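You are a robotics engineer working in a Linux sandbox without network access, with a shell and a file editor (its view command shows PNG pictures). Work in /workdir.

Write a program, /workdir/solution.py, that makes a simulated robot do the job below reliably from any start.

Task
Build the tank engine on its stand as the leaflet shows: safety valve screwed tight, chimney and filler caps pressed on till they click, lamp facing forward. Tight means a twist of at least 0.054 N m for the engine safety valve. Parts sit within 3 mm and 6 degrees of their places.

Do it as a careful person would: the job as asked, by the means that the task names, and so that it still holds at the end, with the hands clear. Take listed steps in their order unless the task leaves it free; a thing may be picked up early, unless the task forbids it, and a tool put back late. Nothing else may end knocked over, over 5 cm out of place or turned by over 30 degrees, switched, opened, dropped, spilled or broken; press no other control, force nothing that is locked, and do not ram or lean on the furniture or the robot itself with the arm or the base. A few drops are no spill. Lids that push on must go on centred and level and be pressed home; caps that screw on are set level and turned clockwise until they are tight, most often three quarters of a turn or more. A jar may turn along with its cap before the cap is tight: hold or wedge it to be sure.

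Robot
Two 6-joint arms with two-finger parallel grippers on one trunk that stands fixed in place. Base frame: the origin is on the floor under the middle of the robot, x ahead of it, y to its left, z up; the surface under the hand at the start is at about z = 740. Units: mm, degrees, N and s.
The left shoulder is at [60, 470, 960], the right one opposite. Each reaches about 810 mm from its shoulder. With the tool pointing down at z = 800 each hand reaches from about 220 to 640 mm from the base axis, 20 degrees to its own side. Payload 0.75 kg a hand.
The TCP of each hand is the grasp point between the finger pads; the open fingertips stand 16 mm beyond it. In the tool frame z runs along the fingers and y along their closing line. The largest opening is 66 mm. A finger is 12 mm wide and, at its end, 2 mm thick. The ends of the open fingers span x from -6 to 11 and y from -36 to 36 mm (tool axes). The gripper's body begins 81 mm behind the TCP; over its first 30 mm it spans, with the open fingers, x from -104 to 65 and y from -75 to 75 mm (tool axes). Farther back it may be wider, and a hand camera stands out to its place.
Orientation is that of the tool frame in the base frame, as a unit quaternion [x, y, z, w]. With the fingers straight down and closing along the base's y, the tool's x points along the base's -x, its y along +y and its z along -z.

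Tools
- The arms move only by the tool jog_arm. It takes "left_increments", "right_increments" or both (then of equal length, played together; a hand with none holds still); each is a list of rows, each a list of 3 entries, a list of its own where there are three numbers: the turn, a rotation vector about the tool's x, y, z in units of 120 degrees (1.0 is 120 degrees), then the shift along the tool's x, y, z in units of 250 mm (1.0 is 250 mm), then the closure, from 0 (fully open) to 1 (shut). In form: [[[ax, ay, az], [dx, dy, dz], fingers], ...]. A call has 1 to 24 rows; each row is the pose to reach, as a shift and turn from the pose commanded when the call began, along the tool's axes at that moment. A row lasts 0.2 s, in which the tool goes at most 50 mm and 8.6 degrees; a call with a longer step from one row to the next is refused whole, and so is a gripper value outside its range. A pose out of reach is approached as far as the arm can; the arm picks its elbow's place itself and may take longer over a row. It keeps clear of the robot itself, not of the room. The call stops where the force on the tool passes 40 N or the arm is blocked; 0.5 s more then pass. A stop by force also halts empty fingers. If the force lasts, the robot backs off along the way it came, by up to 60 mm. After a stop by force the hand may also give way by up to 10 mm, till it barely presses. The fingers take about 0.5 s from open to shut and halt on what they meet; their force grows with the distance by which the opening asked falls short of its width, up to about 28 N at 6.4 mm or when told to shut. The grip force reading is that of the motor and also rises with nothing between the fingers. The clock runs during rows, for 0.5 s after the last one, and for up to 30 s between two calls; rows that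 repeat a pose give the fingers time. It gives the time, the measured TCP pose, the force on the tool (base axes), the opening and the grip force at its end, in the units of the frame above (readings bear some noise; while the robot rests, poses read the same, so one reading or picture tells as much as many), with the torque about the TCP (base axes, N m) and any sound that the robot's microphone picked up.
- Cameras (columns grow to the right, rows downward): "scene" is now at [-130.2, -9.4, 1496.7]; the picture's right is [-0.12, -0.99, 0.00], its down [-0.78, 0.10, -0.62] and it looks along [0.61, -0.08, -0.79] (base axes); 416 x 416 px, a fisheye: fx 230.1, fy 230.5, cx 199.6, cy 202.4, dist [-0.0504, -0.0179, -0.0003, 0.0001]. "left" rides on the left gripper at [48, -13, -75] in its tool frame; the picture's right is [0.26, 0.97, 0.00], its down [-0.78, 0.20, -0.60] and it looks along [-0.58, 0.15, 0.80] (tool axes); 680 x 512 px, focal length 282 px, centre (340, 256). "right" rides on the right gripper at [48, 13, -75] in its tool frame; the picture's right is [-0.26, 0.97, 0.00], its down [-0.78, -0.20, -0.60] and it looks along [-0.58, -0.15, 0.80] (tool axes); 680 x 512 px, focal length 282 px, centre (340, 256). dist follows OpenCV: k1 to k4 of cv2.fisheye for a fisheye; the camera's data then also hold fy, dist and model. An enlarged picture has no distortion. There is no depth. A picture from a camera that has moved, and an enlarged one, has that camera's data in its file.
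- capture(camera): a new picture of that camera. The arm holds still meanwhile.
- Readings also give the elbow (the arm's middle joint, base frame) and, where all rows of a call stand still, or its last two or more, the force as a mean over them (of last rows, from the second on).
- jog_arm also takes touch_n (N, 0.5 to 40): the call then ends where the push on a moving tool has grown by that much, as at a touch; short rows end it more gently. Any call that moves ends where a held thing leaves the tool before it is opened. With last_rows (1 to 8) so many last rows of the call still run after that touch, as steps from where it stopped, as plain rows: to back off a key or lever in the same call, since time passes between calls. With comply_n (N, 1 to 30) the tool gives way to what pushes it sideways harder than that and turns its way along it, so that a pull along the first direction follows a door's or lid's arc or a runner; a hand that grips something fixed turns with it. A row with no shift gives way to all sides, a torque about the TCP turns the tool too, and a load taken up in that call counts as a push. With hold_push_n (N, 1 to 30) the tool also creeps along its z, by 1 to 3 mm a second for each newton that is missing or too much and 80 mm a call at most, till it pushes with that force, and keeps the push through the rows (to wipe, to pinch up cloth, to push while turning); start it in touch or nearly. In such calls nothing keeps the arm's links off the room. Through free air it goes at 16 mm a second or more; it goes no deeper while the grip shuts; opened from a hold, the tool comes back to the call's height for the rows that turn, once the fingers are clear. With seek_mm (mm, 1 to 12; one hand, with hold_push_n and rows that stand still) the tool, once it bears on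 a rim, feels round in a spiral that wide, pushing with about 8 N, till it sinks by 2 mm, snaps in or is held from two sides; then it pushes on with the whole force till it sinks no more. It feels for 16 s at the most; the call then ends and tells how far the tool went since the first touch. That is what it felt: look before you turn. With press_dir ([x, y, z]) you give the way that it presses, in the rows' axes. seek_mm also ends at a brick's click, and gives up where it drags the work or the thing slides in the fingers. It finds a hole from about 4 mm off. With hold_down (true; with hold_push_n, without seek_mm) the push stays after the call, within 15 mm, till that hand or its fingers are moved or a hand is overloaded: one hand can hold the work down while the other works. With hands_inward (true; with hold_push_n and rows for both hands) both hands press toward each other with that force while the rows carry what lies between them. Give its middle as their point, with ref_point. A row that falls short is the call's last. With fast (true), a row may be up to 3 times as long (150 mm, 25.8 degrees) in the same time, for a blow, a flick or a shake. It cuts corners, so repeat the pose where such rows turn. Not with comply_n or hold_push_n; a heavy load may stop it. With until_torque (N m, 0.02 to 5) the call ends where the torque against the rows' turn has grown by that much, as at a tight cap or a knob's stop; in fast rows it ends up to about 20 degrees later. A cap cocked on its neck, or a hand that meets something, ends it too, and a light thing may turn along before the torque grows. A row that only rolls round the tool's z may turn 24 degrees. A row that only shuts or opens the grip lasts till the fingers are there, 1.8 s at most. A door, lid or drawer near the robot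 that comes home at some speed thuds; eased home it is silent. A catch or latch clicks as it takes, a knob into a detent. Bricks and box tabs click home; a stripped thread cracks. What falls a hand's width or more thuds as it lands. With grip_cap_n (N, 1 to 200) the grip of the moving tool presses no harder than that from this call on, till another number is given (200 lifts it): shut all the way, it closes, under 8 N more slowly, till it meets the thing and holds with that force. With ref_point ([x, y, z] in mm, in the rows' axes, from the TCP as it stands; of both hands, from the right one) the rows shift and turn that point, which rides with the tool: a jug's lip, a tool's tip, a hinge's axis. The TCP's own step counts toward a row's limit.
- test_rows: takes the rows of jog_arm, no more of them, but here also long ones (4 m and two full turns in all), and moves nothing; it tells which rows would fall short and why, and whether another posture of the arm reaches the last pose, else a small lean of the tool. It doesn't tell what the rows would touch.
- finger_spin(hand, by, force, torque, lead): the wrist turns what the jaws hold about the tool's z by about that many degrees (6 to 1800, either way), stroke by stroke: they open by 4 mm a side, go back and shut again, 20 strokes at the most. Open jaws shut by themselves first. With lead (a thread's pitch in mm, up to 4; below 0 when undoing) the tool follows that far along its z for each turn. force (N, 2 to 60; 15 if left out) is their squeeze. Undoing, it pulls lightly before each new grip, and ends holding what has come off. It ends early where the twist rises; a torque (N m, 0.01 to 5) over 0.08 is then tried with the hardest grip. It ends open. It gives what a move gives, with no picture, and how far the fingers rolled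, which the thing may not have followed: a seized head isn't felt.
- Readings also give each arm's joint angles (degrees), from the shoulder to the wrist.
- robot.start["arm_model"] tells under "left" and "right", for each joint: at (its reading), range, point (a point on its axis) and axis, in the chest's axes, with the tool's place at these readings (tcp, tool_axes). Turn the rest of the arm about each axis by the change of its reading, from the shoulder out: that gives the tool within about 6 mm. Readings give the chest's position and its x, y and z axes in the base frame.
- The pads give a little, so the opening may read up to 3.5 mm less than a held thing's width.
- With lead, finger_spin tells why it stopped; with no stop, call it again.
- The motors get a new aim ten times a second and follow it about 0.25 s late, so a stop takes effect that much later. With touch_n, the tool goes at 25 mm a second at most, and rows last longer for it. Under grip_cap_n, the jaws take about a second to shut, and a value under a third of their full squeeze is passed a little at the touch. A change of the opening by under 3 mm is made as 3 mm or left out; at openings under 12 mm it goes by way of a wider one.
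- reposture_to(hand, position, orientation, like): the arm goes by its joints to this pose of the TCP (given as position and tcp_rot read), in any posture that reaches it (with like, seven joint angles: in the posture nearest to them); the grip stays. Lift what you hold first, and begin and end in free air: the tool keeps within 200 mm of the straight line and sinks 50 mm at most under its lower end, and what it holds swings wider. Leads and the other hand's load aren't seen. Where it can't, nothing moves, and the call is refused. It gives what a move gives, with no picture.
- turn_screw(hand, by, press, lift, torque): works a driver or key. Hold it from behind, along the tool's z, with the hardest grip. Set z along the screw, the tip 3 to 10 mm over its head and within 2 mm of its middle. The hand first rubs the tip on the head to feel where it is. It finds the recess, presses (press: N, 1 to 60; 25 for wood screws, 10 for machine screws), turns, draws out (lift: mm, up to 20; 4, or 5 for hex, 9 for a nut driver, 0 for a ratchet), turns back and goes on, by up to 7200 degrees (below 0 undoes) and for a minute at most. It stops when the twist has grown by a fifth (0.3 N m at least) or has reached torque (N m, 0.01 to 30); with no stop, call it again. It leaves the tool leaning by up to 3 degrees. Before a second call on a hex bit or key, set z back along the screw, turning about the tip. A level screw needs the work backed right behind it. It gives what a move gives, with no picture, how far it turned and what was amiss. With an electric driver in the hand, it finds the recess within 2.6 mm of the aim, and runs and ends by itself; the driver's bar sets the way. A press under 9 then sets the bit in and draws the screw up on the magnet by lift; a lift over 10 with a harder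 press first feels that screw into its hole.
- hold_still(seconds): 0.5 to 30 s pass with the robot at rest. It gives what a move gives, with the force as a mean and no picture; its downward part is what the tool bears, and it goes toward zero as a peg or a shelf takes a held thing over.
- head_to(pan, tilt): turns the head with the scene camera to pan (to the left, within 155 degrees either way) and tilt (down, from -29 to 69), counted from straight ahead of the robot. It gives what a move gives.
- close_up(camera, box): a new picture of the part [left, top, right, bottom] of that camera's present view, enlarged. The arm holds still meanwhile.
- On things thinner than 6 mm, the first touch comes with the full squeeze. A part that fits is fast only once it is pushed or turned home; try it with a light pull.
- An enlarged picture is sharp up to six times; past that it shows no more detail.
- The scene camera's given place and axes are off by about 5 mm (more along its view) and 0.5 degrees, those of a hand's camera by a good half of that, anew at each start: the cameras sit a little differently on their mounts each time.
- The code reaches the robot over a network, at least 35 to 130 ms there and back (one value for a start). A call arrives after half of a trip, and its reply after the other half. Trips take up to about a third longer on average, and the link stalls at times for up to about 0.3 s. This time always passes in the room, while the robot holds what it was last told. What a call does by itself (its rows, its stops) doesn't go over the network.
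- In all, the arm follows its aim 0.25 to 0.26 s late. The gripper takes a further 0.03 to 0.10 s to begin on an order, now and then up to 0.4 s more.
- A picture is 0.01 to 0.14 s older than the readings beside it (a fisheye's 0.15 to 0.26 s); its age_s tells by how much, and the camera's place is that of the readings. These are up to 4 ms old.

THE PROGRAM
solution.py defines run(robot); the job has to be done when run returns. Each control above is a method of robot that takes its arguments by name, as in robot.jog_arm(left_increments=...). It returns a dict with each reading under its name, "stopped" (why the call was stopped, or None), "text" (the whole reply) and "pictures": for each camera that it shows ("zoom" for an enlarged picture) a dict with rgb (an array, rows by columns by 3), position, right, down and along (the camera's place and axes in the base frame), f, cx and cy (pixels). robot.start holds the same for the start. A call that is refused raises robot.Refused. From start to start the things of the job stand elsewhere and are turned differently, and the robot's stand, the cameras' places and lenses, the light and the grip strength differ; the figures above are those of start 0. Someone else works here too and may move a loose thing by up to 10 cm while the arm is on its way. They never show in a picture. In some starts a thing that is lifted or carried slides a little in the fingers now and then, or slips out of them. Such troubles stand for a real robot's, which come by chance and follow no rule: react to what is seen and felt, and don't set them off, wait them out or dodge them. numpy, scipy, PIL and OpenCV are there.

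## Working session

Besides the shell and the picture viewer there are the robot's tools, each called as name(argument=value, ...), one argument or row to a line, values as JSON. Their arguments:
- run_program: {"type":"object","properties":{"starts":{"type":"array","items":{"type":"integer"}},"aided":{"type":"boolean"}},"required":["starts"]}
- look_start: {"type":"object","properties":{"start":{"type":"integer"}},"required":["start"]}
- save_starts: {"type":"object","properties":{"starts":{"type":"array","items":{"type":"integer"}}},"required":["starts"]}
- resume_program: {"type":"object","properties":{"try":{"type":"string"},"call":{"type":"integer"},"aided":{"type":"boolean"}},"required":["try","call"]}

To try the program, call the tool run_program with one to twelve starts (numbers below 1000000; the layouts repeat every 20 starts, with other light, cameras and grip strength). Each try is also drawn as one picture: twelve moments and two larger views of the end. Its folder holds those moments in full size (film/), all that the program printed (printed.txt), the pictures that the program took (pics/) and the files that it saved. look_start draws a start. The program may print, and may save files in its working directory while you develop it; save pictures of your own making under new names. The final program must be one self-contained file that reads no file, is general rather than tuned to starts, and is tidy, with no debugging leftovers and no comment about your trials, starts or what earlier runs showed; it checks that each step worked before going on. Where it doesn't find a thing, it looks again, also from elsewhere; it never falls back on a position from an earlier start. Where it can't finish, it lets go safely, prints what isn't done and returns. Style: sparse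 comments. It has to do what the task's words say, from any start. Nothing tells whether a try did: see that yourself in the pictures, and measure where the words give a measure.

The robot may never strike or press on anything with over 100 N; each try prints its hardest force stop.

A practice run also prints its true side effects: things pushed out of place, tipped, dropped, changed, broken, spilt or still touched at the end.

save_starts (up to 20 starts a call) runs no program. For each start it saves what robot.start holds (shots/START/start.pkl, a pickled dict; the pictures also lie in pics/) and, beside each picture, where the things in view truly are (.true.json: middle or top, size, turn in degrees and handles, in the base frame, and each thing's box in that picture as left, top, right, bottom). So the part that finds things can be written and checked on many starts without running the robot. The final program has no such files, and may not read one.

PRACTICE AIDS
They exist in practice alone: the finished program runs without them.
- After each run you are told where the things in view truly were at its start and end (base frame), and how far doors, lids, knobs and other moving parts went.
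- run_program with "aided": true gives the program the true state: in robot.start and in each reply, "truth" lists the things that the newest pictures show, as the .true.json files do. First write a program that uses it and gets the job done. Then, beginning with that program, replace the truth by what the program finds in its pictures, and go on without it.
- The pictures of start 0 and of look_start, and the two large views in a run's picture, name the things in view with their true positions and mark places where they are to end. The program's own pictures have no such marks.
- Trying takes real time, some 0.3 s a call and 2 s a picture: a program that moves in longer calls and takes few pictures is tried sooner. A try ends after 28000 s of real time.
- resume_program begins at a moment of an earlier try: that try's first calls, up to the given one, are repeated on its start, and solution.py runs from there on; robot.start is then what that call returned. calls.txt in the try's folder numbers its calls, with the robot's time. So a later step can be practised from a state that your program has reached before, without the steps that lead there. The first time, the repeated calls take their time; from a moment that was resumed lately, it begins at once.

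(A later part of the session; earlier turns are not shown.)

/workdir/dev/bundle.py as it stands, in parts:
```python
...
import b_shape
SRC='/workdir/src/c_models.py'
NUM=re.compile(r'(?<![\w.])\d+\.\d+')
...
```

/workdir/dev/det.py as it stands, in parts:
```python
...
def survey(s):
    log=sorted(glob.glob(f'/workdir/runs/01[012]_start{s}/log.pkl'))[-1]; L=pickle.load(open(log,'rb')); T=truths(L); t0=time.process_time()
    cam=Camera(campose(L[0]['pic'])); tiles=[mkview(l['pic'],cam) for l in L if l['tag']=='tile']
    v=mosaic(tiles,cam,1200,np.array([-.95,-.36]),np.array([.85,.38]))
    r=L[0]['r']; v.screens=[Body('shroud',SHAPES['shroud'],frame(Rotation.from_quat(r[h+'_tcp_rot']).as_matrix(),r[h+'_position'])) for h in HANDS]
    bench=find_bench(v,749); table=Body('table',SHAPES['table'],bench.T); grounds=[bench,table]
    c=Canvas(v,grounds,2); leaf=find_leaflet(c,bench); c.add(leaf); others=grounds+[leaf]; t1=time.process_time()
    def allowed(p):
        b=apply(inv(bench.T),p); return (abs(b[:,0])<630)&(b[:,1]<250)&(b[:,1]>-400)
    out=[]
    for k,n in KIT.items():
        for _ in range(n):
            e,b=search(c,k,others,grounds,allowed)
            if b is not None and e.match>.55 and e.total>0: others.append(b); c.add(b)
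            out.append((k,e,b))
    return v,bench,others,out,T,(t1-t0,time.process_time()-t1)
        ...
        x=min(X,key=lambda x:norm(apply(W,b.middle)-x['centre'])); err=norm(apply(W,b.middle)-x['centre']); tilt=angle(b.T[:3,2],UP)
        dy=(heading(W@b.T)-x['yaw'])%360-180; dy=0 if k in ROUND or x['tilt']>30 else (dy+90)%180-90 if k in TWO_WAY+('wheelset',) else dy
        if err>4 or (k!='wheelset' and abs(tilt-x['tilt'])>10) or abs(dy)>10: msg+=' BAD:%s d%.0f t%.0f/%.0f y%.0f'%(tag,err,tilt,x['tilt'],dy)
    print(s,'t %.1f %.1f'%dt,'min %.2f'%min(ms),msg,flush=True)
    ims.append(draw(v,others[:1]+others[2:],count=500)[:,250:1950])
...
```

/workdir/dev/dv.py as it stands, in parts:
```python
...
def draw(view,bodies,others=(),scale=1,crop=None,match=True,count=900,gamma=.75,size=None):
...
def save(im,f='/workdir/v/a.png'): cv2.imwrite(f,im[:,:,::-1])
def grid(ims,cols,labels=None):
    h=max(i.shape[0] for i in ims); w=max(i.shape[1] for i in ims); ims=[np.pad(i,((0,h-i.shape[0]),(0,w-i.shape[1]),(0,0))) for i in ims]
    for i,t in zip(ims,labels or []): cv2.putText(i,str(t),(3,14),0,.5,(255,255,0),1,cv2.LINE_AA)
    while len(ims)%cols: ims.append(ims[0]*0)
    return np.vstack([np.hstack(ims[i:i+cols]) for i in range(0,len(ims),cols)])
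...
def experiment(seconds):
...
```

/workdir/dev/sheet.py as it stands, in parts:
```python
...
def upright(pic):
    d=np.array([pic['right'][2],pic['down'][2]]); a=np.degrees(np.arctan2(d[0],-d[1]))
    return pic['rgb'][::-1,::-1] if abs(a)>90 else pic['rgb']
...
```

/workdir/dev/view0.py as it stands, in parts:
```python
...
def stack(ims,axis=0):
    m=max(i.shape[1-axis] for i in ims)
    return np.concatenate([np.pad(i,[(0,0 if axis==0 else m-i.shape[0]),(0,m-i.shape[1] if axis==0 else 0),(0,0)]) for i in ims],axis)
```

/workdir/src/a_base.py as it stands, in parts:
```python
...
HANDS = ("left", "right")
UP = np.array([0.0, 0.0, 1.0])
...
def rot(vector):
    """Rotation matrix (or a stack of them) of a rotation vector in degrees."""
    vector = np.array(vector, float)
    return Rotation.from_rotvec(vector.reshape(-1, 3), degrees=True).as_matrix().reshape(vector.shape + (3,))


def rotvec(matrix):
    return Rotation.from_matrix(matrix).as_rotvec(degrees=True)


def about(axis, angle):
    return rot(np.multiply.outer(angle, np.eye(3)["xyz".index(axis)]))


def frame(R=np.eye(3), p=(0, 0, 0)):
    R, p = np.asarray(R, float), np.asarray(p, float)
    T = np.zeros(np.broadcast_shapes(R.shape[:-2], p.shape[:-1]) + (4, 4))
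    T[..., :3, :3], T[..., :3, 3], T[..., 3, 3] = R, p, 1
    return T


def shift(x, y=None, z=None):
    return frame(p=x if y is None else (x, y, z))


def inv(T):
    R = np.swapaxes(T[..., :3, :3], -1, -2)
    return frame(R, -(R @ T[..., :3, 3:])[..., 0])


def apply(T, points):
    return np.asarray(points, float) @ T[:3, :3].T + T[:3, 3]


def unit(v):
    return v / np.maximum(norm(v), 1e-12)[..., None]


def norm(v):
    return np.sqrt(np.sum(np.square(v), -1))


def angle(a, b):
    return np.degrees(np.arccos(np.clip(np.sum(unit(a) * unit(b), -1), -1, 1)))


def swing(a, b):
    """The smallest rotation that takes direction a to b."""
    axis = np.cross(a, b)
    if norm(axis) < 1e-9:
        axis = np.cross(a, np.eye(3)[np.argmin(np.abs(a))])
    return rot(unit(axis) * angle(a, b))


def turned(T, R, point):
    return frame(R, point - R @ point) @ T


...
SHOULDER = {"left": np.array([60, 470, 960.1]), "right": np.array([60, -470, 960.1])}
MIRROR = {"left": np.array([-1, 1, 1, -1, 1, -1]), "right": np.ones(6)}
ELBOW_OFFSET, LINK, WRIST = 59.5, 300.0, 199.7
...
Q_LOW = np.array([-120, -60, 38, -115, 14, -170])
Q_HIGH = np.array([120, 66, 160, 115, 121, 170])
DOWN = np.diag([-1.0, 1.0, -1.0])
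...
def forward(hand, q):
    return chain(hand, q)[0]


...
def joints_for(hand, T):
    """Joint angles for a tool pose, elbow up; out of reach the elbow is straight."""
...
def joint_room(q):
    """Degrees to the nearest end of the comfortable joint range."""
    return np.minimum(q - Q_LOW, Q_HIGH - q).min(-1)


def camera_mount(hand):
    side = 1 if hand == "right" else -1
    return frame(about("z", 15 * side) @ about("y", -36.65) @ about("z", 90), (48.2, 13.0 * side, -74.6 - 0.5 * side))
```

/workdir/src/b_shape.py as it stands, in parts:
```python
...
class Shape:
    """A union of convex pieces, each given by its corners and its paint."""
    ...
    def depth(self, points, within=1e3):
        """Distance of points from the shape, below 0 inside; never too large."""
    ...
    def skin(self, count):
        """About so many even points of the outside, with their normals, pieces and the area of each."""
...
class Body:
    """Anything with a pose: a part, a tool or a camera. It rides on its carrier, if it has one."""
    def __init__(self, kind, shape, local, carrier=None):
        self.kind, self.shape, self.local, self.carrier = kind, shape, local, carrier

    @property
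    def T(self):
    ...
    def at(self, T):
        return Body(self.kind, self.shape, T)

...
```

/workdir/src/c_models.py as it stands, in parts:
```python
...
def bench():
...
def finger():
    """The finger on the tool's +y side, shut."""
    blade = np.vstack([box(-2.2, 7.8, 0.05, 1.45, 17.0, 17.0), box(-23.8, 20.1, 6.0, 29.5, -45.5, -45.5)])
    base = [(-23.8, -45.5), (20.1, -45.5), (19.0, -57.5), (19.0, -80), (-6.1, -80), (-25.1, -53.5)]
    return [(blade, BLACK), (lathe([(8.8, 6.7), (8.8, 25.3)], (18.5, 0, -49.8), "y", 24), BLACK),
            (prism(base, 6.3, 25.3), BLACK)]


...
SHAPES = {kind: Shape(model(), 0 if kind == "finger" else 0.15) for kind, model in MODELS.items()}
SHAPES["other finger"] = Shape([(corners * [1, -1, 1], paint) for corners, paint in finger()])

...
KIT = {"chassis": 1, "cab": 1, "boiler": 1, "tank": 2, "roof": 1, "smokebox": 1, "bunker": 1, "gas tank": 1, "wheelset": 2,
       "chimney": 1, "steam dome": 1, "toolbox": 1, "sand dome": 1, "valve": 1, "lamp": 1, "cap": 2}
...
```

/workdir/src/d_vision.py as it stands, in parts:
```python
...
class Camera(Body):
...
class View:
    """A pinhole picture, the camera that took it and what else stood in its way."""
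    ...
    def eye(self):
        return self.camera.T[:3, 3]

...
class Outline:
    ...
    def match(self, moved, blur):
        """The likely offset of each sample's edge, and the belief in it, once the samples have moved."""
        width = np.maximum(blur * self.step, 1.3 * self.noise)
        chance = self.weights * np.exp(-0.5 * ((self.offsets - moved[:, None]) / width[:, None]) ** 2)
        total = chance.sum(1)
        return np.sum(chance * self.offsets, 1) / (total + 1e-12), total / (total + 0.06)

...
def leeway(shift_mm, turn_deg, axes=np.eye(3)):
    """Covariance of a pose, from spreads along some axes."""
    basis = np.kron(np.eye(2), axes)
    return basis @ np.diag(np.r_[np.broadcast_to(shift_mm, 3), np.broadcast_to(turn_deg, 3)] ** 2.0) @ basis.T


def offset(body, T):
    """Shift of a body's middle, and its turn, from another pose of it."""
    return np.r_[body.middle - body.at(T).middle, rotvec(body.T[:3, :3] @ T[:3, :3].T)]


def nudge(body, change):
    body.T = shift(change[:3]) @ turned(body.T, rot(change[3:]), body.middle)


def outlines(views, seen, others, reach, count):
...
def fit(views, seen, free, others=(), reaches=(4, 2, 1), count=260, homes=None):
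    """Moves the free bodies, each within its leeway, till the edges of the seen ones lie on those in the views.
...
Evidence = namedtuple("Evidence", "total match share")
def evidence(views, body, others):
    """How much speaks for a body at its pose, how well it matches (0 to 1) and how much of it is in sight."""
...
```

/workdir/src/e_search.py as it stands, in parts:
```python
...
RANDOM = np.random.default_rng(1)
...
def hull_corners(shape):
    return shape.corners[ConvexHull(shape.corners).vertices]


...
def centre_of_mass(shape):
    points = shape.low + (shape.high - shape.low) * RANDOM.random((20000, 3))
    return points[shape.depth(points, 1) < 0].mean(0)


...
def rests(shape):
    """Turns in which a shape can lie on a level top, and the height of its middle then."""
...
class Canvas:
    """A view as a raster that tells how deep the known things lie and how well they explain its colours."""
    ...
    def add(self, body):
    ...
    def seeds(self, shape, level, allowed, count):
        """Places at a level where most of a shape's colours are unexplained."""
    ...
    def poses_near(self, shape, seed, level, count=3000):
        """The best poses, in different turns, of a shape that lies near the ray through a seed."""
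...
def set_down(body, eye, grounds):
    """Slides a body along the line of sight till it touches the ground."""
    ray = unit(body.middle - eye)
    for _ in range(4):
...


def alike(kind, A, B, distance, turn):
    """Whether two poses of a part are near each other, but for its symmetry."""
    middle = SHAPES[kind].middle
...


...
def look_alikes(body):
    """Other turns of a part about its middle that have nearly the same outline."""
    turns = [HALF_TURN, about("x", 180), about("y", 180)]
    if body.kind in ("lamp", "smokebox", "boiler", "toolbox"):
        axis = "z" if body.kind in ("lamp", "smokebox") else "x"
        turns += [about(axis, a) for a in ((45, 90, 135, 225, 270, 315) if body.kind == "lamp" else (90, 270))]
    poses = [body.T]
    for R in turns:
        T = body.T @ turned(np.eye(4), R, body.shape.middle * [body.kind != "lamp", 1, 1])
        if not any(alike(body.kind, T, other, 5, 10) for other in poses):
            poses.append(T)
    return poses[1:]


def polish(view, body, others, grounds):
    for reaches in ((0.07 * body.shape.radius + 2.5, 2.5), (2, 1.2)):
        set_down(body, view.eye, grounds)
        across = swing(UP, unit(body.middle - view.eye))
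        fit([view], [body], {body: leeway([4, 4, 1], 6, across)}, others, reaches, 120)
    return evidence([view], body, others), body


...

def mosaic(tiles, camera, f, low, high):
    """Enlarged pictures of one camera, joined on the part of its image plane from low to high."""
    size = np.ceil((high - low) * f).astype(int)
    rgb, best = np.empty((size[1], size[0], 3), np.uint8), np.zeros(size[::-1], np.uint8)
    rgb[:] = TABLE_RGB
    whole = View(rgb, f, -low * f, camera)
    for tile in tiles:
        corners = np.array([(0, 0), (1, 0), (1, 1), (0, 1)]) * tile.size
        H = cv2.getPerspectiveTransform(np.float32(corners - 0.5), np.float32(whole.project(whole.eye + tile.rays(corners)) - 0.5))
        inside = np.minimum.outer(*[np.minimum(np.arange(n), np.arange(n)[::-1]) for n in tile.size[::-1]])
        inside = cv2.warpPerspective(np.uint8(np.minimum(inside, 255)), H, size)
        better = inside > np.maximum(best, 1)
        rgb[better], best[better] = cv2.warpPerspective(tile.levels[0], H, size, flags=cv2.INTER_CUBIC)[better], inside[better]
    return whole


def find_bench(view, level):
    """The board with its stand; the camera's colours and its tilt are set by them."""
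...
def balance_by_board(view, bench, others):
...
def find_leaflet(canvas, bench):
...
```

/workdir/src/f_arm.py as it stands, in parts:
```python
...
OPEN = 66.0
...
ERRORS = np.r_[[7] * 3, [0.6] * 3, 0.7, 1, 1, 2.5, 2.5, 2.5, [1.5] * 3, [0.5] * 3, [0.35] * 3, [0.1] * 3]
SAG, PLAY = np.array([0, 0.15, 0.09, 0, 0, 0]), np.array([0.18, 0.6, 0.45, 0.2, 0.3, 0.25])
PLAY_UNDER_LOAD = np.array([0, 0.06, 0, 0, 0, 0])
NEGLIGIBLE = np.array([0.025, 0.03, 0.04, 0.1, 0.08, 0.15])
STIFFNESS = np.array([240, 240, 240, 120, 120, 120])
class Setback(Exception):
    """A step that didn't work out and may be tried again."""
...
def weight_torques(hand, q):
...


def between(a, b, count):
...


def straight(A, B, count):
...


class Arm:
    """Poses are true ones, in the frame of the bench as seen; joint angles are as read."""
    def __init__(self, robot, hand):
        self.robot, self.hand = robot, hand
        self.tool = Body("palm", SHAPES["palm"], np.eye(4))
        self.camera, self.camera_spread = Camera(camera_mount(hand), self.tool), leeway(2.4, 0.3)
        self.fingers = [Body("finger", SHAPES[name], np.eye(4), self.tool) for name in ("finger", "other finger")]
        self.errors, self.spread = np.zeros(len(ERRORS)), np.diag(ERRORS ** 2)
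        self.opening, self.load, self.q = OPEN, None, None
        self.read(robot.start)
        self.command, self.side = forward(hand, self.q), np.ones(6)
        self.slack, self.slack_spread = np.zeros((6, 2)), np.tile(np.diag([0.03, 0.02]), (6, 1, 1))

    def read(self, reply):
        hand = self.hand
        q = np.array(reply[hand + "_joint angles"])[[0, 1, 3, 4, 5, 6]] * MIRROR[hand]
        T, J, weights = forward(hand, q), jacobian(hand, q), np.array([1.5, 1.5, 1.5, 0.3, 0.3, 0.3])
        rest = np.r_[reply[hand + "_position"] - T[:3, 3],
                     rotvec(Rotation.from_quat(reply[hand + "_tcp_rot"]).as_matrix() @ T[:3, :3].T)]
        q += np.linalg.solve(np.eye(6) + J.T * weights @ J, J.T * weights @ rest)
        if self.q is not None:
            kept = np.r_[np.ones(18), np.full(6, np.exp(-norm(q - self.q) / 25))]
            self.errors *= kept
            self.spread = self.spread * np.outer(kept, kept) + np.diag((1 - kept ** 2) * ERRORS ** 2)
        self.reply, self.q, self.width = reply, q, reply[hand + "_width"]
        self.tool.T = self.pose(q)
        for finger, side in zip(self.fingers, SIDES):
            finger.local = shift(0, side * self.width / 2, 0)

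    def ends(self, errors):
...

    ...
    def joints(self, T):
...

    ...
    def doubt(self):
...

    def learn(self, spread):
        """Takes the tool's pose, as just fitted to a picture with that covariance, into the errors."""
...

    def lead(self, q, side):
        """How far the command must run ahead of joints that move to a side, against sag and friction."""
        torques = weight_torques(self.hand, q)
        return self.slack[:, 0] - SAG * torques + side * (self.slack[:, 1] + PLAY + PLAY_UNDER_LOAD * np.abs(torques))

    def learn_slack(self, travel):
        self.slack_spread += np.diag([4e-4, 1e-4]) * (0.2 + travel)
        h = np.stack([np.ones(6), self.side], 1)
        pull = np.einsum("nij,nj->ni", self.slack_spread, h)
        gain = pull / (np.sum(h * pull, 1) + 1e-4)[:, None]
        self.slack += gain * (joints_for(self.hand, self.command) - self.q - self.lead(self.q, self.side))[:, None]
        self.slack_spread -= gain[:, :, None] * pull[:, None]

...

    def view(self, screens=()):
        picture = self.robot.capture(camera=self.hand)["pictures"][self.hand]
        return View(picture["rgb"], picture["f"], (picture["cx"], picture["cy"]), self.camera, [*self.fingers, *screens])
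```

```bash
cd /workdir; python3 - <<'E'
import re
p='src/f_arm.py'; s=open(p).read()
s=s.replace("np.array([0.18, 0.6, 0.45, 0.2, 0.3, 0.25])","np.array([0.14, 0.6, 0.4, 0.12, 0.22, 0.15])")
s=s.replace("NEGLIGIBLE = np.array([0.025, 0.03, 0.04, 0.1, 0.08, 0.15])","NEGLIGIBLE, RUN_UP = np.array([0.04, 0.06, 0.08, 0.15, 0.12, 0.2]), np.array([0.25, 0.4, 0.5, 0.5, 0.5, 0.5])")
s=s.replace("""        self.command, self.side = forward(hand, self.q), np.ones(6)
        self.slack, self.slack_spread = np.zeros((6, 2)), np.tile(np.diag([0.03, 0.02]), (6, 1, 1))
""","""        self.command, self.intent, self.side, self.trim = forward(hand, self.q), self.q, np.ones(6), np.zeros(6)
        self.in_step = False
""")
a=s.index("    def lead(self"); b=s.index("    def view(self")
s=s[:a]+'''    def within_reach(self, T):
        """Poses drawn in, level, as far as the wrist needs."""
        base, mount = self.ends(self.errors)
        wrist = (inv(base) @ T @ inv(mount) @ [0, 0, -WRIST, 1])[..., :3] - SHOULDER[self.hand]
        excess = norm(wrist[..., :2]) - np.sqrt(np.maximum(594 ** 2 - wrist[..., 2] ** 2, 0))
        return frame(p=-unit(wrist * [1, 1, 0]) * np.maximum(excess, 0)[..., None]) @ T

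    def jog(self, poses, **options):
        rows = [[(rotvec(D[:3, :3]) / 120).tolist(), (D[:3, 3] / 250).tolist(), 1 - self.opening / OPEN]
                for D in inv(self.command) @ poses]
        self.read(self.robot.jog_arm(**{self.hand + "_increments": rows}, **options))
        self.command = poses[-1]
        if self.reply["stopped"] or "out of reach" in self.reply["text"]:
            self.command, self.intent, self.in_step = forward(self.hand, self.q), self.q, False
            raise Setback(f"the {self.hand} arm stopped: {self.reply['stopped'] or 'out of reach'}")

    def follow(self, path, pace=45.0, push=0):
        """Runs along a fine path of joint angles at so many mm a row; push (degrees) is added at its end.

        The command runs ahead of each joint by its sag and its friction."""
        held, side = [self.intent], [self.side]
        for q in path:
            side.append(np.where((q - held[-1]) * side[-1] < -NEGLIGIBLE, -side[-1], side[-1]))
            held.append(np.where((q - held[-1]) * side[-1] > 0, q, held[-1]))
        held, side, torques = np.array(held), np.array(side), weight_torques(self.hand, np.array(held))
        self.trim *= np.exp(-(norm(held[-1] - held[0]) / 30) ** 2)
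        aims = held + self.trim - SAG * torques + side * (PLAY + PLAY_UNDER_LOAD * np.abs(torques))
        aims[0], aims[-1] = joints_for(self.hand, self.command), aims[-1] + push
        steps = forward(self.hand, aims)
        steps = inv(steps[:-1]) @ steps[1:]
        travel = norm(np.diff(forward(self.hand, held)[:, :3, 3], axis=0))
        rows = np.max([norm(steps[:, :3, 3]) / 44, norm(rotvec(steps[:, :3, :3])) / 7.8, travel / pace], 0)
        rows = np.r_[0, np.cumsum(rows + 1e-6)]
        marks = np.r_[between(0, max(rows[-1] - 0.3, 0.7 * rows[-1]), int(rows[-1]) + 1), rows[-1], rows[-1]]
        poses = forward(self.hand, np.stack([np.interp(marks, rows, column) for column in aims.T], 1))
        self.intent, self.side = held[-1], side[-1]
        for chunk in np.array_split(poses, -(-len(poses) // 22)):
            self.jog(chunk)

    def line(self, *poses):
        """The joint path of straight moves through poses."""
        path, last = [], self.pose(self.intent)
        for T in poses:
            count = int(max(norm(T[:3, 3] - last[:3, 3]), norm(rotvec(T[:3, :3] @ last[:3, :3].T))) / 1.5) + 3
            path.append(self.joints(straight(last, T, count)))
            last = T
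        return np.vstack(path)

    def move(self, *poses, **options):
        self.follow(self.line(*poses), **options)

    def settle(self, T, way, points, tolerance, tries=5):
        """Goes to a pose, each joint from the side that going on along a way takes it, till points of the tool lie
        within a tolerance across that way."""
        q, before = self.joints(T), self.joints(shift(-4 * way) @ T)
        onward = self.joints(shift(8 * way) @ T) - q
        side = np.where(np.abs(onward) > NEGLIGIBLE, np.sign(onward), self.side)
        start = q - side * np.maximum(RUN_UP, (q - before) * side)
        for _ in range(tries):
            self.follow(np.vstack([self.line(self.pose(start)), between(start, q, 6)]), pace=8)
            miss = apply(T, points) - apply(self.tool.T, points)
            if norm(np.cross(miss, way)).max() < tolerance and abs(miss.mean(0) @ way) < 2 * tolerance:
                break
            middle = apply(self.tool.T, points.mean(0))
            turn = rot(0.7 * rotvec(T[:3, :3] @ self.tool.T[:3, :3].T))
            self.trim += self.joints(shift(0.9 * miss.mean(0)) @ turned(self.tool.T, turn, middle)) - self.q
        return norm(np.cross(miss, way)).max()

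    def grip(self, opening, **options):
        self.opening = float(np.clip(opening, 0, OPEN))
        self.jog(np.array([self.command] * 2), **options)

    def reposture(self, q):
        """Goes through free air to a posture, after which the commanded pose is known."""
        T, start = forward(self.hand, q), self.q
        self.read(self.robot.reposture_to(hand=self.hand, position=T[:3, 3].tolist(),
                                          orientation=Rotation.from_matrix(T[:3, :3]).as_quat().tolist(),
                                          like=np.insert(q * MIRROR[self.hand], 2, 0).tolist()))
        self.command, self.intent, self.side, self.trim = T, self.q, np.where(q > start, 1, -1), np.zeros(6)
        self.in_step = True

'''+s[b:]
open(p,'w').write(s)
p='src/c_models.py'; s=open(p).read()
s=re.sub(r'(\d)\.([05])1\b',r'\1.\2',s)
s=s.replace('''SHAPES["other finger"]''','''SHAPES["board"], SHAPES["fixtures"] = Shape(bench()[:1]), Shape(bench()[1:])
SHAPES["other finger"]''')
open(p,'w').write(s)
E
cat > src/g_scene.py <<'E'
from f_arm import *


# ---------------------------------------------------------------- room for the hand

def hand_skin():
    """Points of a shut hand, how far each goes with half the opening, and the radius that covers the gaps between them."""
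    (tip, root), points, radii = SHAPES["finger"].corners[:16].reshape(2, 8, 3)[:, ::2], [], []
    for share in (0, 0.04, 0.09, 0.15, 0.22, 0.3, 0.39, 0.49, 0.6, 0.72, 0.85, 1):
        a, b, c, d = tip + share * (root - tip)
        points += [between(a, c, 4), between(c, d, 1 + int(3 * share)), between(d, b, 4), between(b, a, 1 + int(3 * share))]
        radii += [2.5 * share] * sum(map(len, points[-4:]))
    knuckle = SHAPES["finger"].skin(120)[0]
    points = np.vstack(points + [knuckle[knuckle[:, 2] < -42]])
    radii = np.r_[radii, np.full(len(points) - len(radii), 4)]
    body, normals = SHAPES["palm"].skin(420)[:2]
    body = np.vstack([body[normals[:, 2] > -0.5], SHAPES["palm"].corners])
    return (np.vstack([points, points * [1, -1, 1], body]), np.repeat([1, -1, 0], [len(points), len(points), len(body)]),
            np.r_[radii, radii, np.full(len(body), 5)])


HAND_POINTS, HAND_SIDES, HAND_RADII = hand_skin()


def hand_points(T, opening):
    """For each tool pose and opening, the points of the hand."""
    R = T[:, :3, :3]
    apart = (R[:, :, 1] * np.reshape(opening, (-1, 1)) / 2)[:, None] * HAND_SIDES[:, None]
    return HAND_POINTS @ np.swapaxes(R, 1, 2) + apart + T[:, None, :3, 3]


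def gaps(points, radii, bodies, within=16.0):
    """For each set of balls, how far it stays from the bodies."""
    least = np.full(len(points), within)
    low, high = points.min(1) - within - 5, points.max(1) + within + 5
    for body in bodies:
        corners = apply(body.T, hull_corners(body.shape))
        near = np.flatnonzero(np.all((low < corners.max(0)) & (high > corners.min(0)), 1) & (least > -3))
        sets, nth = np.nonzero(points[near, :, 2] < corners[:, 2].max() + within + 5)
        local = apply(inv(body.T), points[near[sets], nth])
        i = np.flatnonzero(np.all((local > body.shape.low - within - 5) & (local < body.shape.high + within + 5), 1))
        flat = body.kind in ("table", "board")
        np.minimum.at(least, near[sets[i]], body.shape.depth(local[i], within + 5) - (0 if flat else radii[nth[i]]))
    return least


def hand_gaps(T, opening, bodies, within=16.0):
    opening = np.broadcast_to(opening, len(T))
    return np.concatenate([np.zeros(0)] + [gaps(hand_points(T[i:i + 200], opening[i:i + 200]), HAND_RADII, bodies, within)
                                           for i in range(0, len(T), 200)])


def part_points(shape, T):
    points = np.vstack([shape.skin(500)[0], hull_corners(shape)[::1 + len(hull_corners(shape)) // 60]])
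    return points @ np.swapaxes(T[:, :3, :3], 1, 2) + T[:, None, :3, 3]


def part_gaps(shape, T, bodies, within=16.0):
    points = part_points(shape, T)
    return gaps(points, np.zeros(points.shape[1]), bodies, within)


# ---------------------------------------------------------------- what is where

def pose_of(picture):
    axes = np.array([picture[name] for name in ("right", "down", "along")]).T
    return frame(Rotation.from_matrix(axes).as_matrix(), picture["position"])


def edge_support(views, seen, others):
    """The share of some bodies' edges that the pictures bear out, and the length in sight."""
    lines = outlines(views, seen, others, 1.2, 200)
    length = sum(line.spacing.sum() for line in lines)
    return sum(line.spacing @ line.match(np.zeros(len(line.points)), 1.5)[1] for line in lines) / (length + 1e-9), length


class Scene:
    def __init__(self, robot):
        self.robot, self.arms = robot, [Arm(robot, hand) for hand in HANDS]
        self.bench = self.table = self.leaflet = self.head = None
        self.floors, self.loose, self.built = [], [], []

    def things(self, *but):
        """All that can hide something."""
        return [body for body in (self.bench, self.table, self.leaflet, *self.built, *self.loose) if body not in but]

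    def obstacles(self, *but):
        held = [arm.load for arm in self.arms]
        return [body for body in (*self.floors, self.leaflet, *self.built, *self.loose) if body not in (*but, *held)]

    def on_table(self, places):
        x, y, _ = apply(inv(self.bench.T), places).T
        return (np.abs(x) < 630) & (y < 250) & (y > -420)

    # ---- moving about

    def route(self, arm, goal):
        """A joint path to a pose: up, across at the lowest level that is free, and down."""
        obstacles, start = self.obstacles(), arm.pose(arm.intent)
        across = arm.pose(np.vstack([arm.intent, between(arm.intent, arm.joints(goal), 40)]))

        def room(T):
            gap = hand_gaps(T, max(arm.opening, arm.width), obstacles)
            return np.minimum(gap, part_gaps(arm.load.shape, T @ arm.load.local, obstacles)) if arm.load else gap

        lowest = hand_points(across, OPEN)[..., 2].min(1)
        if arm.load:
            lowest = np.minimum(lowest, part_points(arm.load.shape, across @ arm.load.local)[..., 2].min(1))
        least = np.minimum(room(across[[0, -1]]).min(), 2) - 1.5
        for level in self.bench.T[2, 3] + np.array([25, 50, 80, 110, 150, 190, 230, 290]):
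            raised = frame(p=np.maximum(level - lowest, 0)[:, None] * UP) @ across
            poses = np.vstack([straight(start, raised[0], 12), raised, straight(raised[-1], goal, 12)])
            path = np.clip(arm.joints(np.vstack([arm.within_reach(poses[:-1]), poses[-1:]])), Q_LOW - 4, Q_HIGH + 4)
            gap = room(arm.pose(path[::2]))
            if gap[6:-6].min() > 12 and gap.min() > least:
                return path
        raise Setback("no free way for the hand")

    def travel(self, arm, goal):
        for other in self.arms:
            if other is not arm:
                self.park(other)
        arm.follow(self.route(arm, goal))

    def park(self, arm):
        q = joints_for(arm.hand, frame(DOWN, SHOULDER[arm.hand] * [1, 1.15, 1] + [280, 0, 70]))
        if norm(q - arm.q) > 6 and self.bench:
            arm.follow(self.route(arm, arm.pose(q)))
        if not arm.in_step:
            arm.reposture(q)

    # ---- the head's camera

    def overview(self):
        """The whole table, joined from enlarged pictures, with the arms out of the way."""
        for arm in self.arms:
            self.park(arm)
        if self.head is None:
            self.robot.head_to(pan=0, tilt=50)
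        picture = self.robot.capture(camera="scene")["pictures"]["scene"]
        given = Camera(pose_of(picture))
        area = np.stack(np.meshgrid(np.arange(230, 830, 20), np.arange(-690, 600, 20), [740, 830]), -1).reshape(-1, 3)
        flat = apply(inv(given.T), area)
        flat = flat[:, :2] / flat[:, 2:]
        slant = np.arctan(norm(flat))
        bent = slant * np.polyval([*picture.get("dist", [])[::-1], 1], slant ** 2)
        pixels = unit(flat) * bent[:, None] * picture["f"] + [picture["cx"], picture["cy"]]
        tiles = []
        for cell in np.unique((pixels - pixels.min(0)) // 64, axis=0):
            corner = np.clip(pixels.min(0) + 64 * cell - 3, 0, np.array(picture["rgb"].shape[1::-1]) - 70).astype(int)
            zoom = self.robot.close_up(camera="scene", box=[*corner.tolist(), *(corner + 70).tolist()])["pictures"]["zoom"]
            tiles.append(View(zoom["rgb"], zoom["f"], (zoom["cx"], zoom["cy"]), Camera(pose_of(zoom))))
        view = mosaic(tiles, given, 1100, flat.min(0), flat.max(0))
        view.screens = [Body("shroud", SHAPES["shroud"], arm.tool.T) for arm in self.arms]
        view.camera = self.head = self.head or given
        return view

    def find_fixtures(self):
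        view = self.overview()
        self.bench = find_bench(view, 749)
        if self.bench is None:
            self.head = None
            raise Setback("the stand isn't in sight")
        self.table = Body("table", SHAPES["table"], self.bench.T)
        self.floors = [self.table] + [Body(kind, SHAPES[kind], self.bench.T) for kind in ("board", "fixtures")]
        self.leaflet = find_leaflet(Canvas(view, [self.bench, self.table], 4), self.bench)
        return view

    def missing(self):
        kinds = [part.kind for part in self.loose + self.built]
        return [kind for kind, count in KIT.items() for _ in range(count - kinds.count(kind))]

    def find_parts(self, view, step):
        """Searches a picture for the parts whose places aren't known."""
        canvas = Canvas(view, self.things(), step)
        for kind in self.missing():
            found = search(canvas, kind, self.things(), [self.bench, self.table], self.on_table)
            if found and found[0][0].match > 0.6 and found[0][0].total > 0:
                part = found[0][1]
                part.rivals = [other.T for _, other in found[1:4]]
                self.loose.append(part)
                canvas.add(part)

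    # ---- the hands' cameras

    def look(self, arm):
        """A picture from a hand, whose true pose is then learnt from the bench and the engine in it."""
        view, tool, home = arm.view(), arm.tool, arm.tool.T
        spread = arm.doubt()
        blur = np.sqrt(np.trace(spread[:3, :3])) + 3 * np.sqrt(np.trace(spread[3:, 3:]))
        reaches = np.geomspace(max(1.5 * blur, 2.5), 1.2, 2 + int(np.log2(max(blur, 1.5) / 1.5)))
        marks = [self.bench] + [part for part in self.built if part.shape.radius > 40]
        free = {tool: spread} | {part: leeway(0.3, 0.2) for part in marks if part.kind == "chassis"}
        start, found = {body: body.local for body in free}, []
        for attempt in range(10 if blur > 6 else 1):
            for body, local in start.items():
                body.local = local
            if attempt:
                nudge(tool, 0.8 * RANDOM.multivariate_normal(np.zeros(6), spread))
            if blur > 6:
                large = [part for part in self.loose if part.shape.radius > 25]
                fit([view], marks + large, {tool: spread}, (), reaches[:-2], 100, start)
            spreads = fit([view], marks, free, self.things(*marks), reaches[-2:] if blur > 6 else reaches, 300, start)
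            support, length = edge_support([view], marks, self.things(*marks)) if blur > 6 else (1, 1e3)
            found.append((support * (length > 150), spreads[tool], {body: body.local for body in free}))
            if found[-1][0] > 0.66:
                break
        support, spread, poses = max(found, key=lambda f: f[0])
        for body, local in (poses if support > 0.5 else start).items():
            body.local = local
        if support > 0.5:
            arm.learn(spread)
            balance_by_board(view, self.bench, self.things(self.bench))
        return view

    def vantage(self, arm, point, distance, toward=None, count=3000):
        """A free pose from which a hand's camera sees a point from about that far, and along a direction if given."""
        R = about("z", RANDOM.uniform(0, 360, count)) @ rot(RANDOM.normal(0, 17, (count, 3)) * [1, 1, 0]) @ DOWN
        rays = unit(np.c_[RANDOM.uniform(-0.3, 0.3, count), RANDOM.uniform(-0.6, -0.3, count), np.ones(count)])
        away = distance * RANDOM.uniform(1, 1.8, count)
        in_tool = apply(arm.camera.local, rays * away[:, None])
        T = frame(R, point - np.einsum("nij,nj->ni", R, in_tool))
        q, sight = arm.joints(T), R @ arm.camera.local[:3, :3] @ rays[..., None]
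        cost = np.abs(q - arm.q).max(1) / 60 + 2 * away / distance + np.where(joint_room(q) > 6, 0, np.inf)
        cost += 0 if toward is None else angle(sight[..., 0], toward) / 8
        best = np.argsort(cost)[:150]
        best = best[np.isfinite(cost[best]) & (hand_gaps(T[best], arm.opening, self.obstacles(), 25.0) > 20)]
        return T[best[0]] if len(best) else None

    def calibrate(self, arm):
        """Learns an arm's errors from views of the bench, and its camera's place from its fingers in them."""
        side = np.sign(SHOULDER[arm.hand][1])
        middle = self.bench.T[:3, 3] + [-40, 0, 0]
        for opening, out, toward in ((50, 230, (1, -0.5, -1.6)), (28, 120, (0, -1, -1.3)), (12, 200, (0.5, 0.6, -1.6))):
            goal = self.vantage(arm, middle + [0, side * (out + max(0, -side * middle[1])), 0], 240, np.multiply(toward, [1, side, 1]))
            if goal is not None:
                arm.opening = opening
                self.travel(arm, goal)
                view = self.look(arm)
                view.screens, eye = [], arm.camera.T
                arm.camera_spread = fit([view], arm.fingers, {arm.camera: arm.camera_leeway()}, reaches=(5, 2.5, 1.2, 0.8))[arm.camera]
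                arm.keep_camera(eye)
E
python3 - <<'E'
p='/workdir/src/g_scene.py'; s=open(p).read()
a=s.index("                view = self.look(arm)\n                view.screens")
s=s[:a]+"                self.look(arm, fingers=True)\n"
s=s.replace("    def look(self, arm):","    def look(self, arm, fingers=False):")
s=s.replace("""        view, tool, home = arm.view(), arm.tool, arm.tool.T
""","""        view, tool = arm.view(), arm.tool
        if fingers:
            arm.find_fingers(view)
""")
open(p,'w').write(s)
p='/workdir/src/f_arm.py'; s=open(p).read()
s=s.replace("        self.camera, self.camera_spread = Camera(camera_mount(hand), self.tool), leeway(2.4, 0.3)\n","        self.camera, self.finger_views = Camera(camera_mount(hand), self.tool), []\n")
s+='''
    def find_fingers(self, view):
        """Fits the camera's place on the tool to the fingers in this view and the earlier ones."""
        camera = Camera(self.camera.local)
        camera.balance = self.camera.balance
        self.finger_views.append((view.levels[0], [finger.at(finger.local) for finger in self.fingers]))
        poses = []
        for rgb, fingers in self.finger_views:
            fit([View(rgb, view.f, view.centre, camera)], fingers, {camera: leeway(2.4, 0.3)}, (), (5, 2.5, 1.2, 0.8),
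                homes={camera: camera_mount(self.hand)})
            poses.append(offset(camera, camera_mount(self.hand)))
        camera.local = camera_mount(self.hand)
        nudge(camera, np.mean(poses, 0))
        self.camera.local = camera.local
'''
# simpler: keep only the fitted offsets
a=s.index("    def find_fingers")
s=s[:a]+'''    def find_fingers(self, view):
        """Fits the camera's place on the tool to the fingers in a view of it."""
        camera, given = Camera(self.camera.local), camera_mount(self.hand)
        fit([View(view.levels[0], view.f, view.centre, camera)], [finger.at(finger.local) for finger in self.fingers],
            {camera: leeway(2.4, 0.3)}, (), (5, 2.5, 1.2, 0.8), homes={camera: given})
        self.camera_fits.append(offset(camera, given))
        camera.local = given
        nudge(camera, np.median(self.camera_fits, 0))
        self.camera.local = camera.local
'''
s=s.replace("self.finger_views =","self.camera_fits =")
open(p,'w').write(s)

p='/workdir/src/e_search.py'; s=open(p).read()
a=s.index("def polish("); b=s.index("def mosaic(")
s=s[:a]+'''def likelihood(body, others):
    """A factor on the evidence for a pose: lower where it would fall over, higher where it stands upright."""
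    points = apply(body.T, np.vstack([body.shape.skin(1500)[0], hull_corners(body.shape)]))
    near = [other for other in others if norm(other.middle - body.middle) < other.shape.radius + body.shape.radius]
    feet = points[np.min([other.shape.depth(apply(inv(other.T), points), 4) for other in near], 0) < 2, :2]
    feet -= apply(body.T, centre_of_mass(body.shape))[:2]
    overhang = -(feet @ about("z", np.arange(0, 360, 15))[:, :2, 0].T).max(0).min() if len(feet) else 10
    return (1.12 if body.T[2, 2] > 0.99 and body.kind != "wheelset" else 1) - np.clip(0.03 * (overhang - 1), 0, 0.25)


def polish(view, body, others, grounds):
    """Fits a part to a view, lying flat if it nearly does; returns the evidence for it, and the part."""
    for reaches in ((0.07 * body.shape.radius + 2.5, 2.5), (2, 1.2)):
        ups = rests(body.shape)[0][:, 2] @ body.T[:3, :3].T
        up = ups[np.argmax(ups[:, 2])]
        level = body.at(turned(body.T, swing(up, UP), body.middle))
        flat = angle(up, UP) < (12 if len(reaches) and reaches[0] > 2 else 3)
        body.T = level.T if flat else body.T
        set_down(body, view.eye, grounds)
        across = swing(UP, unit(body.middle - view.eye))
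        fit([view], [body], {body: block_diag(leeway([4, 4, 1], 1, across)[:3, :3], np.diag([9, 9, 64]) * (1 if flat else 3))},
            others, reaches, 120)
    found = evidence([view], body, others)
    return found._replace(total=found.total * likelihood(body, others) ** np.sign(found.total)), body


def ranked(found):
    """The distinct ones of some finds, the likeliest first."""
    best = []
    for proof, body in sorted(found, key=lambda f: -f[0].total):
        if not any(alike(body.kind, body.T, other.T, 5, 15) for _, other in best):
            best.append((proof, body))
    return best


def search(canvas, kind, others, grounds, allowed, seeds=5):
    """The likeliest places of a part in a picture, each with the evidence for it."""
    shape, level = SHAPES[kind], grounds[0].T[2, 3] - 4
    poses = [pose for seed in canvas.seeds(shape, level + 0.4 * min(shape.high - shape.low), allowed, seeds)
             for pose in canvas.poses_near(shape, seed, level)]
    poses.sort(key=lambda pose: -pose[0])
    tried, found = [], []
    for score, T in poses:
        crowded = sum(norm(T[:3, 3] - t[:3, 3]) < 2 * shape.radius for t in tried) > 4
        if len(tried) < 9 and score > 0.4 * max(poses[0][0], 0) and not crowded and not any(alike(kind, T, t, 10, 25) for t in tried):
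            tried.append(T)
            found.append(polish(canvas.view, Body(kind, shape, T), others, grounds))
    if found:
        found += [polish(canvas.view, Body(kind, shape, T), others, grounds) for T in look_alikes(ranked(found)[0][1])]
    return ranked(found)


'''+s[b:]
s=s.replace("(12 if len(reaches) and reaches[0] > 2 else 3)","(12 if reaches[0] > 2 else 3)")
s=s.replace("""    poses = [body.T]
    for R in turns:
        T = body.T @ turned(np.eye(4), R, body.shape.middle * [body.kind != "lamp", 1, 1])
        if not any""","""    poses = [body.T]
    others = [body.T @ turned(np.eye(4), R, body.shape.middle * [body.kind != "lamp", 1, 1]) for R in turns]
    for T in others + [turned(body.T, swing(body.T[:3, 2], UP), body.middle)]:
        if not any""")
open(p,'w').write(s)
p='/workdir/src/b_shape.py'; s=open(p).read()
s=s.replace("        self.kind, self.shape, self.local, self.carrier = kind, shape, local, carrier\n","        self.kind, self.shape, self.local, self.carrier = kind, shape, local, carrier\n        self.rivals = []\n")
open(p,'w').write(s)
p='/workdir/dev/det.py'; s=open(p).read()
s=s.replace("e,b=search(c,k,others,grounds,allowed)","F=search(c,k,others,grounds,allowed); e,b=F[0] if F else (Evidence(0,0,0),None)").replace("e.match>.55","e.match>.6")
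s=s.replace("('wheelset',) else dy\n","('wheelset',) else dy\n        if k=='wheelset': dy=0\n")
open(p,'w').write(s)
E
(timeout 280 python3 dev/det.py 0 1 2 3 4 5 6 7 8 9 > /tmp/d1 2>&1 &) ; timeout 280 python3 dev/det.py 10 11 12 13 14 15 16 17 18 19 > /tmp/d2 2>&1; sleep 3; cat /tmp/d1 /tmp/d2
```

```text
0 t 1.1 8.2 min 0.71  MISS:bunker(288 0.59 1.00) BAD:lamp(120 0.84 1.00) d1 t1/0 y35
1 t 1.0 6.8 min 0.69  BAD:cab(671 0.73 0.71) d41 t38/0 y66 BAD:chimney(195 0.85 1.00) d5 t87/87 y0 BAD:lamp(113 0.85 1.00) d1 t0/0 y-36
2 t 1.0 5.8 min 0.70  BAD:lamp(85 0.73 1.00) d13 t1/0 y13 BAD:cap(112 0.84 1.00) d426 t2/0 y0
3 t 0.8 5.6 min 0.73  MISS:steam dome(1 0.47 1.00) MISS:sand dome(0 0.00 0.00) MISS:cap(0 0.00 0.00)
4 t 0.9 6.8 min 0.70  BAD:smokebox(573 0.82 1.00) d11 t78/77 y0 MISS:wheelset(-89 0.35 1.00) BAD:chimney(183 0.76 1.00) d11 t87/87 y0 MISS:lamp(50 0.57 1.00) ?cap(113 0.87 1.00) ?cap(91 0.80 1.00)
5 t 1.0 7.6 min 0.69  BAD:chassis(3934 0.74 1.00) d1 t1/0 y-180 MISS:wheelset(-10 0.40 1.00) MISS:valve(-5 0.36 1.00) BAD:lamp(72 0.69 1.00) d258 t119/0 y76 BAD:cap(115 0.87 1.00) d107 t2/0 y0
6 t 1.0 8.0 min 0.69  BAD:smokebox(448 0.73 1.00) d4 t82/81 y0 BAD:bunker(274 0.71 1.00) d5 t0/0 y0 BAD:lamp(75 0.70 1.00) d399 t87/0 y-76 BAD:cap(42 0.75 0.47) d2 t16/0 y0
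7 t 1.0 7.2 min 0.73 
8 t 1.0 7.2 min 0.69  BAD:valve(111 0.70 1.00) d8 t1/0 y0 BAD:cap(115 0.88 1.00) d302 t2/0 y0
9 t 1.0 6.9 min 0.64  BAD:chimney(179 0.81 1.00) d4 t87/87 y0
10 t 1.1 7.9 min 0.72  BAD:smokebox(692 0.76 1.00) d5 t0/0 y-180 BAD:valve(61 0.73 1.00) d80 t143/90 y0 BAD:lamp(119 0.80 1.00) d2 t0/0 y-11 MISS:cap(19 0.47 0.58)
11 t 1.1 7.2 min 0.72  BAD:chassis(3003 0.73 1.00) d5 t2/0 y179 ?cap(111 0.85 1.00) ?cap(101 0.80 1.00)
12 t 1.0 5.4 min 0.70  BAD:chimney(156 0.72 1.00) d6 t87/87 y0 BAD:lamp(120 0.84 0.97) d2 t0/0 y-60 BAD:cap(109 0.84 1.00) d380 t3/0 y0
13 t 0.8 6.1 min 0.72  BAD:valve(81 0.76 1.00) d7 t102/103 y0 BAD:cap(56 0.82 0.45) d140 t3/0 y0
14 t 0.8 6.2 min 0.72  BAD:chimney(180 0.81 1.00) d17 t85/87 y0 BAD:steam dome(162 0.89 0.98) d3 t13/23 y0 MISS:cap(0 0.00 0.00)
15 t 0.9 7.3 min 0.72  BAD:smokebox(512 0.78 0.96) d13 t1/0 y-0 MISS:wheelset(-17 0.37 1.00) MISS:lamp(47 0.57 1.00) BAD:cap(111 0.87 1.00) d318 t2/0 y0
16 t 1.0 7.6 min 0.73  BAD:boiler(1195 0.77 1.00) d5 t5/6 y1 BAD:lamp(106 0.82 1.00) d1 t1/0 y-52
17 t 1.0 7.7 min 0.65  MISS:lamp(55 0.59 1.00) BAD:cap(64 0.68 1.00) d14 t2/0 y0 BAD:cap(61 0.67 0.91) d83 t8/0 y0
18 t 1.0 7.2 min 0.70 
19 t 1.0 7.1 min 0.71  BAD:cap(113 0.85 1.00) d38 t2/0 y0
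```

```bash
cd /workdir; cat > solution.py <<'E'
import sys; sys.path.insert(0,'/workdir/dev')
from dv import *
from g_scene import *
@experiment(600)
def run(robot):
    S=Scene(robot); v=S.find_fixtures(); S.find_parts(v,2); print('missing',S.missing(),'cpu %.1f'%time.process_time(),v.size)
    save(draw(v,[S.bench]+S.loose,count=300),'over.png')
    for a in S.arms:
        S.calibrate(a); print(a.hand,'t',a.reply['time_s'],'cpu %.1f'%time.process_time(),a.errors[:18].round(1),np.array(a.camera_fits).round(1).tolist())
    a=S.arms[0]; w=min((p for p in S.loose if p.kind=='wheelset'),key=lambda p:p.middle[0]); ims=[]
    def look(part):
        before=a.tool.T; v=S.look(a); d=offset(a.tool,before); T=part.T
        fit([v],[part],{part:leeway(2,3)},S.things(part)); print('look tool',d.round(2),'part',offset(part,T).round(1),'%.2f'%evidence([v],part,S.things(part)).match)
        ims.append(draw(v,[S.bench,part]+a.fingers,S.things(S.bench,part))); save(grid(ims,3),'looks.png')
    pts=np.array([[0,0,17.]])
    for name,y,open_,depths in (('axle',np.cross(UP,w.T[:3,1]),20,(2,6,10,14,17)),('wheels',w.T[:3,1],66,(-8,2,12))):
        y=unit(y*[1,1,0]); Rs=[np.c_[np.cross(s*y,-UP),s*y,-UP] for s in (1,-1)]; R=min(Rs,key=lambda R:abs(a.joints(frame(R,w.middle))[5]))
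        at=lambda d: frame(R,w.middle-UP*d)@shift(-2.8,0,-17)
        a.opening=open_; S.travel(a,at(-60)); look(w); a.move(at(-28)); look(w)
        for d in depths:
            t=a.reply['time_s']; e=a.settle(at(d),-UP,pts,.5); t=a.reply['time_s']-t; dz=(a.tool.T-at(d))[2,3]
            out=[]
            for f in (5,200):
                a.grip(0,grip_cap_n=f); out+=[a.width,a.reply['left_grip_force']]
            print(name,d,'settle %.2f %.1fs dz %.1f'%(e,t,dz),out); a.grip(open_)
        look(w); a.move(at(-60))
    a.grip(0)
    p=np.array([430,470,S.bench.T[2,3]-9])
    for name,R in (('cam down',about('y',-58)@about('z',180)@DOWN),('back down',about('y',-58)@DOWN),('side',about('y',-58)@about('z',90)@DOWN)):
        R=about('z',-100 if 0 else 100)@R; T=frame(R,p+[0,0,100]); low=hand_points(T[None],0)[0][:,2].min()-p[2]; print(name,'q',a.joints(shift(0,0,-low)@T))
        S.travel(a,shift(0,0,25-low)@T); out=[]
        for h in range(20,-22,-4):
            G=shift(0,0,h-low)@T; a.move(G,pace=5); out.append('%d:%.1f'%(h,(a.tool.T-G)[2,3]))
            if (a.tool.T-G)[2,3]>4: break
        print(' '.join(out)); a.move(shift(0,0,40-low)@T)
E
python3 -c "import solution"
```

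```text
(no output)
```

run_program(
  starts=[1],
  aided=true,
)

```text
start 1: the program ran to its end; ended at 169 s after 121 calls; force stops 0; side effects: none; picture: runs/020_start1/film.png
truly, at the start (base frame, mm): wheelset middle [514.0, 319.0, 765.0], turned 177.0 degrees; wheelset middle [327.0, 317.0, 765.0], turned -139.0 degrees; engine chassis middle [400.0, -78.0, 770.0], turned -94.0 degrees; side tank middle [460.0, 195.0, 767.0], turned -90.0 degrees; side tank middle [387.0, 158.0, 767.0], turned -102.0 degrees; smokebox middle [678.0, 195.0, 775.0], turned 42.0 degrees; engine boiler middle [590.0, 220.0, 782.0], turned -94.0 degrees; gas tank middle [563.0, -382.0, 773.0], turned -79.0 degrees; engine cab middle [774.0, -395.0, 782.0], turned -29.0 degrees; coal bunker middle [373.0, -277.0, 767.0], turned 178.0 degrees; cab roof middle [388.0, -466.0, 760.0], turned 56.0 degrees; steam dome middle [513.0, -330.0, 762.0], turned 101.0 degrees; sand dome middle [477.0, -417.0, 760.0], turned 172.0 degrees; footplate toolbox middle [376.0, -362.0, 758.0], turned -162.0 degrees; engine safety valve middle [654.0, 124.0, 748.0], turned 3.0 degrees; engine chimney middle [626.0, -334.0, 759.0], turned 116.0 degrees
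truly, at the end (base frame, mm): wheelset middle [511.0, 319.0, 765.0], turned 179.0 degrees; wheelset middle [327.0, 316.0, 765.0], turned -136.0 degrees; engine chassis middle [400.0, -78.0, 770.0], turned -94.0 degrees; side tank middle [460.0, 195.0, 767.0], turned -90.0 degrees; side tank middle [387.0, 158.0, 767.0], turned -102.0 degrees; smokebox middle [678.0, 195.0, 775.0], turned 42.0 degrees; engine boiler middle [590.0, 220.0, 782.0], turned -94.0 degrees; gas tank middle [563.0, -382.0, 773.0], turned -78.0 degrees; engine cab middle [774.0, -395.0, 782.0], turned -29.0 degrees; coal bunker middle [373.0, -277.0, 767.0], turned 178.0 degrees; cab roof middle [388.0, -466.0, 760.0], turned 56.0 degrees; steam dome middle [513.0, -330.0, 762.0], turned 101.0 degrees; sand dome middle [477.0, -417.0, 760.0], turned 172.0 degrees; footplate toolbox middle [376.0, -362.0, 758.0], turned -162.0 degrees; filler cap middle [609.0, -142.0, 755.0], turned -22.0 degrees
missing [] cpu 9.6 [1895  575]
left t 21.3 cpu 10.1 [ 0.5  6.7  1.   0.  -0.4  0.5  0.7  0.3 -0.  -5.  -0.1 -0.1  0.3 -0.8 -0.9 -0.1 -0.1 -0. ] [[3.3, 1.5, -1.2, 0.4, -0.2, 0.3], [3.2, 1.6, -1.4, 0.5, -0.1, 0.3], [3.0, 1.8, -0.7, 0.5, -0.1, 0.4]]
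right t 31.7 cpu 10.5 [ 0.9  4.1 -0.6 -0.3 -0.1  0.3  0.5 -0.4  0.6 -3.1  0.3 -0.3  1.   1.2 -1.7  0.3 -0.  -0. ] [[-2.3, 0.3, 2.8, -0.1, -0.0, -0.3], [-2.5, 0.1, 2.8, -0.2, 0.1, -0.4], [-2.6, 0.3, 3.2, -0.0, 0.1, -0.4]]
look tool [ 0.04  1.54 -0.02 -0.34 -0.15 -0.07] part [ 0.3  0.7  0.6 -0.8  0.3 -0.6] 0.77
look tool [ 0.    0.1  -0.04 -0.03  0.02  0.03] part [-0.   0.1  0.1 -0.3  0.6  0. ] 0.76
axle 2 settle 0.76 8.2s dz 0.8 [6.2, 19.6, 6.2, 19.6]
axle 6 settle 0.29 7.6s dz -0.3 [6.7, 3.1, 6.7, 3.7]
axle 10 settle 0.26 4.5s dz 0.1 [6.4, 19.0, 6.4, 20.5]
axle 14 settle 0.28 6.0s dz 0.4 [4.6, 5.3, 4.3, 23.1]
axle 17 settle 0.40 1.4s dz 0.0 [3.8, 5.6, 3.4, 23.0]
look tool [ 0.09  0.03 -0.02 -0.08  0.   -0.06] part [ 0.8 -3.  -1.2  0.1 -0.6  1.9] 0.52
look tool [ 0.    0.15 -0.15  0.    0.11 -0.01] part [-0.4  0.1 -0.1  1.4 -0.3  0.4] 0.76
look tool [ 0.16  0.28  0.02 -0.02  0.04  0.01] part [ 0.   0.   0.1 -0.6  0.1 -0.3] 0.79
wheels -8 settle 0.37 1.7s dz -0.7 [59.5, 4.4, 58.9, 22.7]
wheels 2 settle 1.24 7.6s dz -0.2 [60.5, 5.9, 59.8, 22.6]
wheels 12 settle 0.34 3.1s dz -0.1 [61.0, 6.1, 60.3, 21.8]
look tool [0.15 0.17 0.21 0.02 0.04 0.01] part [-0.8  1.3  0.4  0.5 -0.8 -1.2] 0.80
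cam down q [-24.81  47.06  97.17  50.69  81.53  29.64]
20:-1.1 16:-1.9 12:-1.2 8:-1.3 4:0.4 0:4.5
back down q [ -24.77   48.02   97.52   51.04   79.9  -151.32]
20:-1.3 16:-1.4 12:-1.2 8:-1.2 4:-1.3 0:-1.4 -4:-0.9 -8:1.5 -12:5.3
side q [-25.    48.25  97.37  51.17  80.37 118.49]
20:-1.4 16:-1.0 12:-1.9 8:-0.8 4:-1.9 0:1.2 -4:4.9
```

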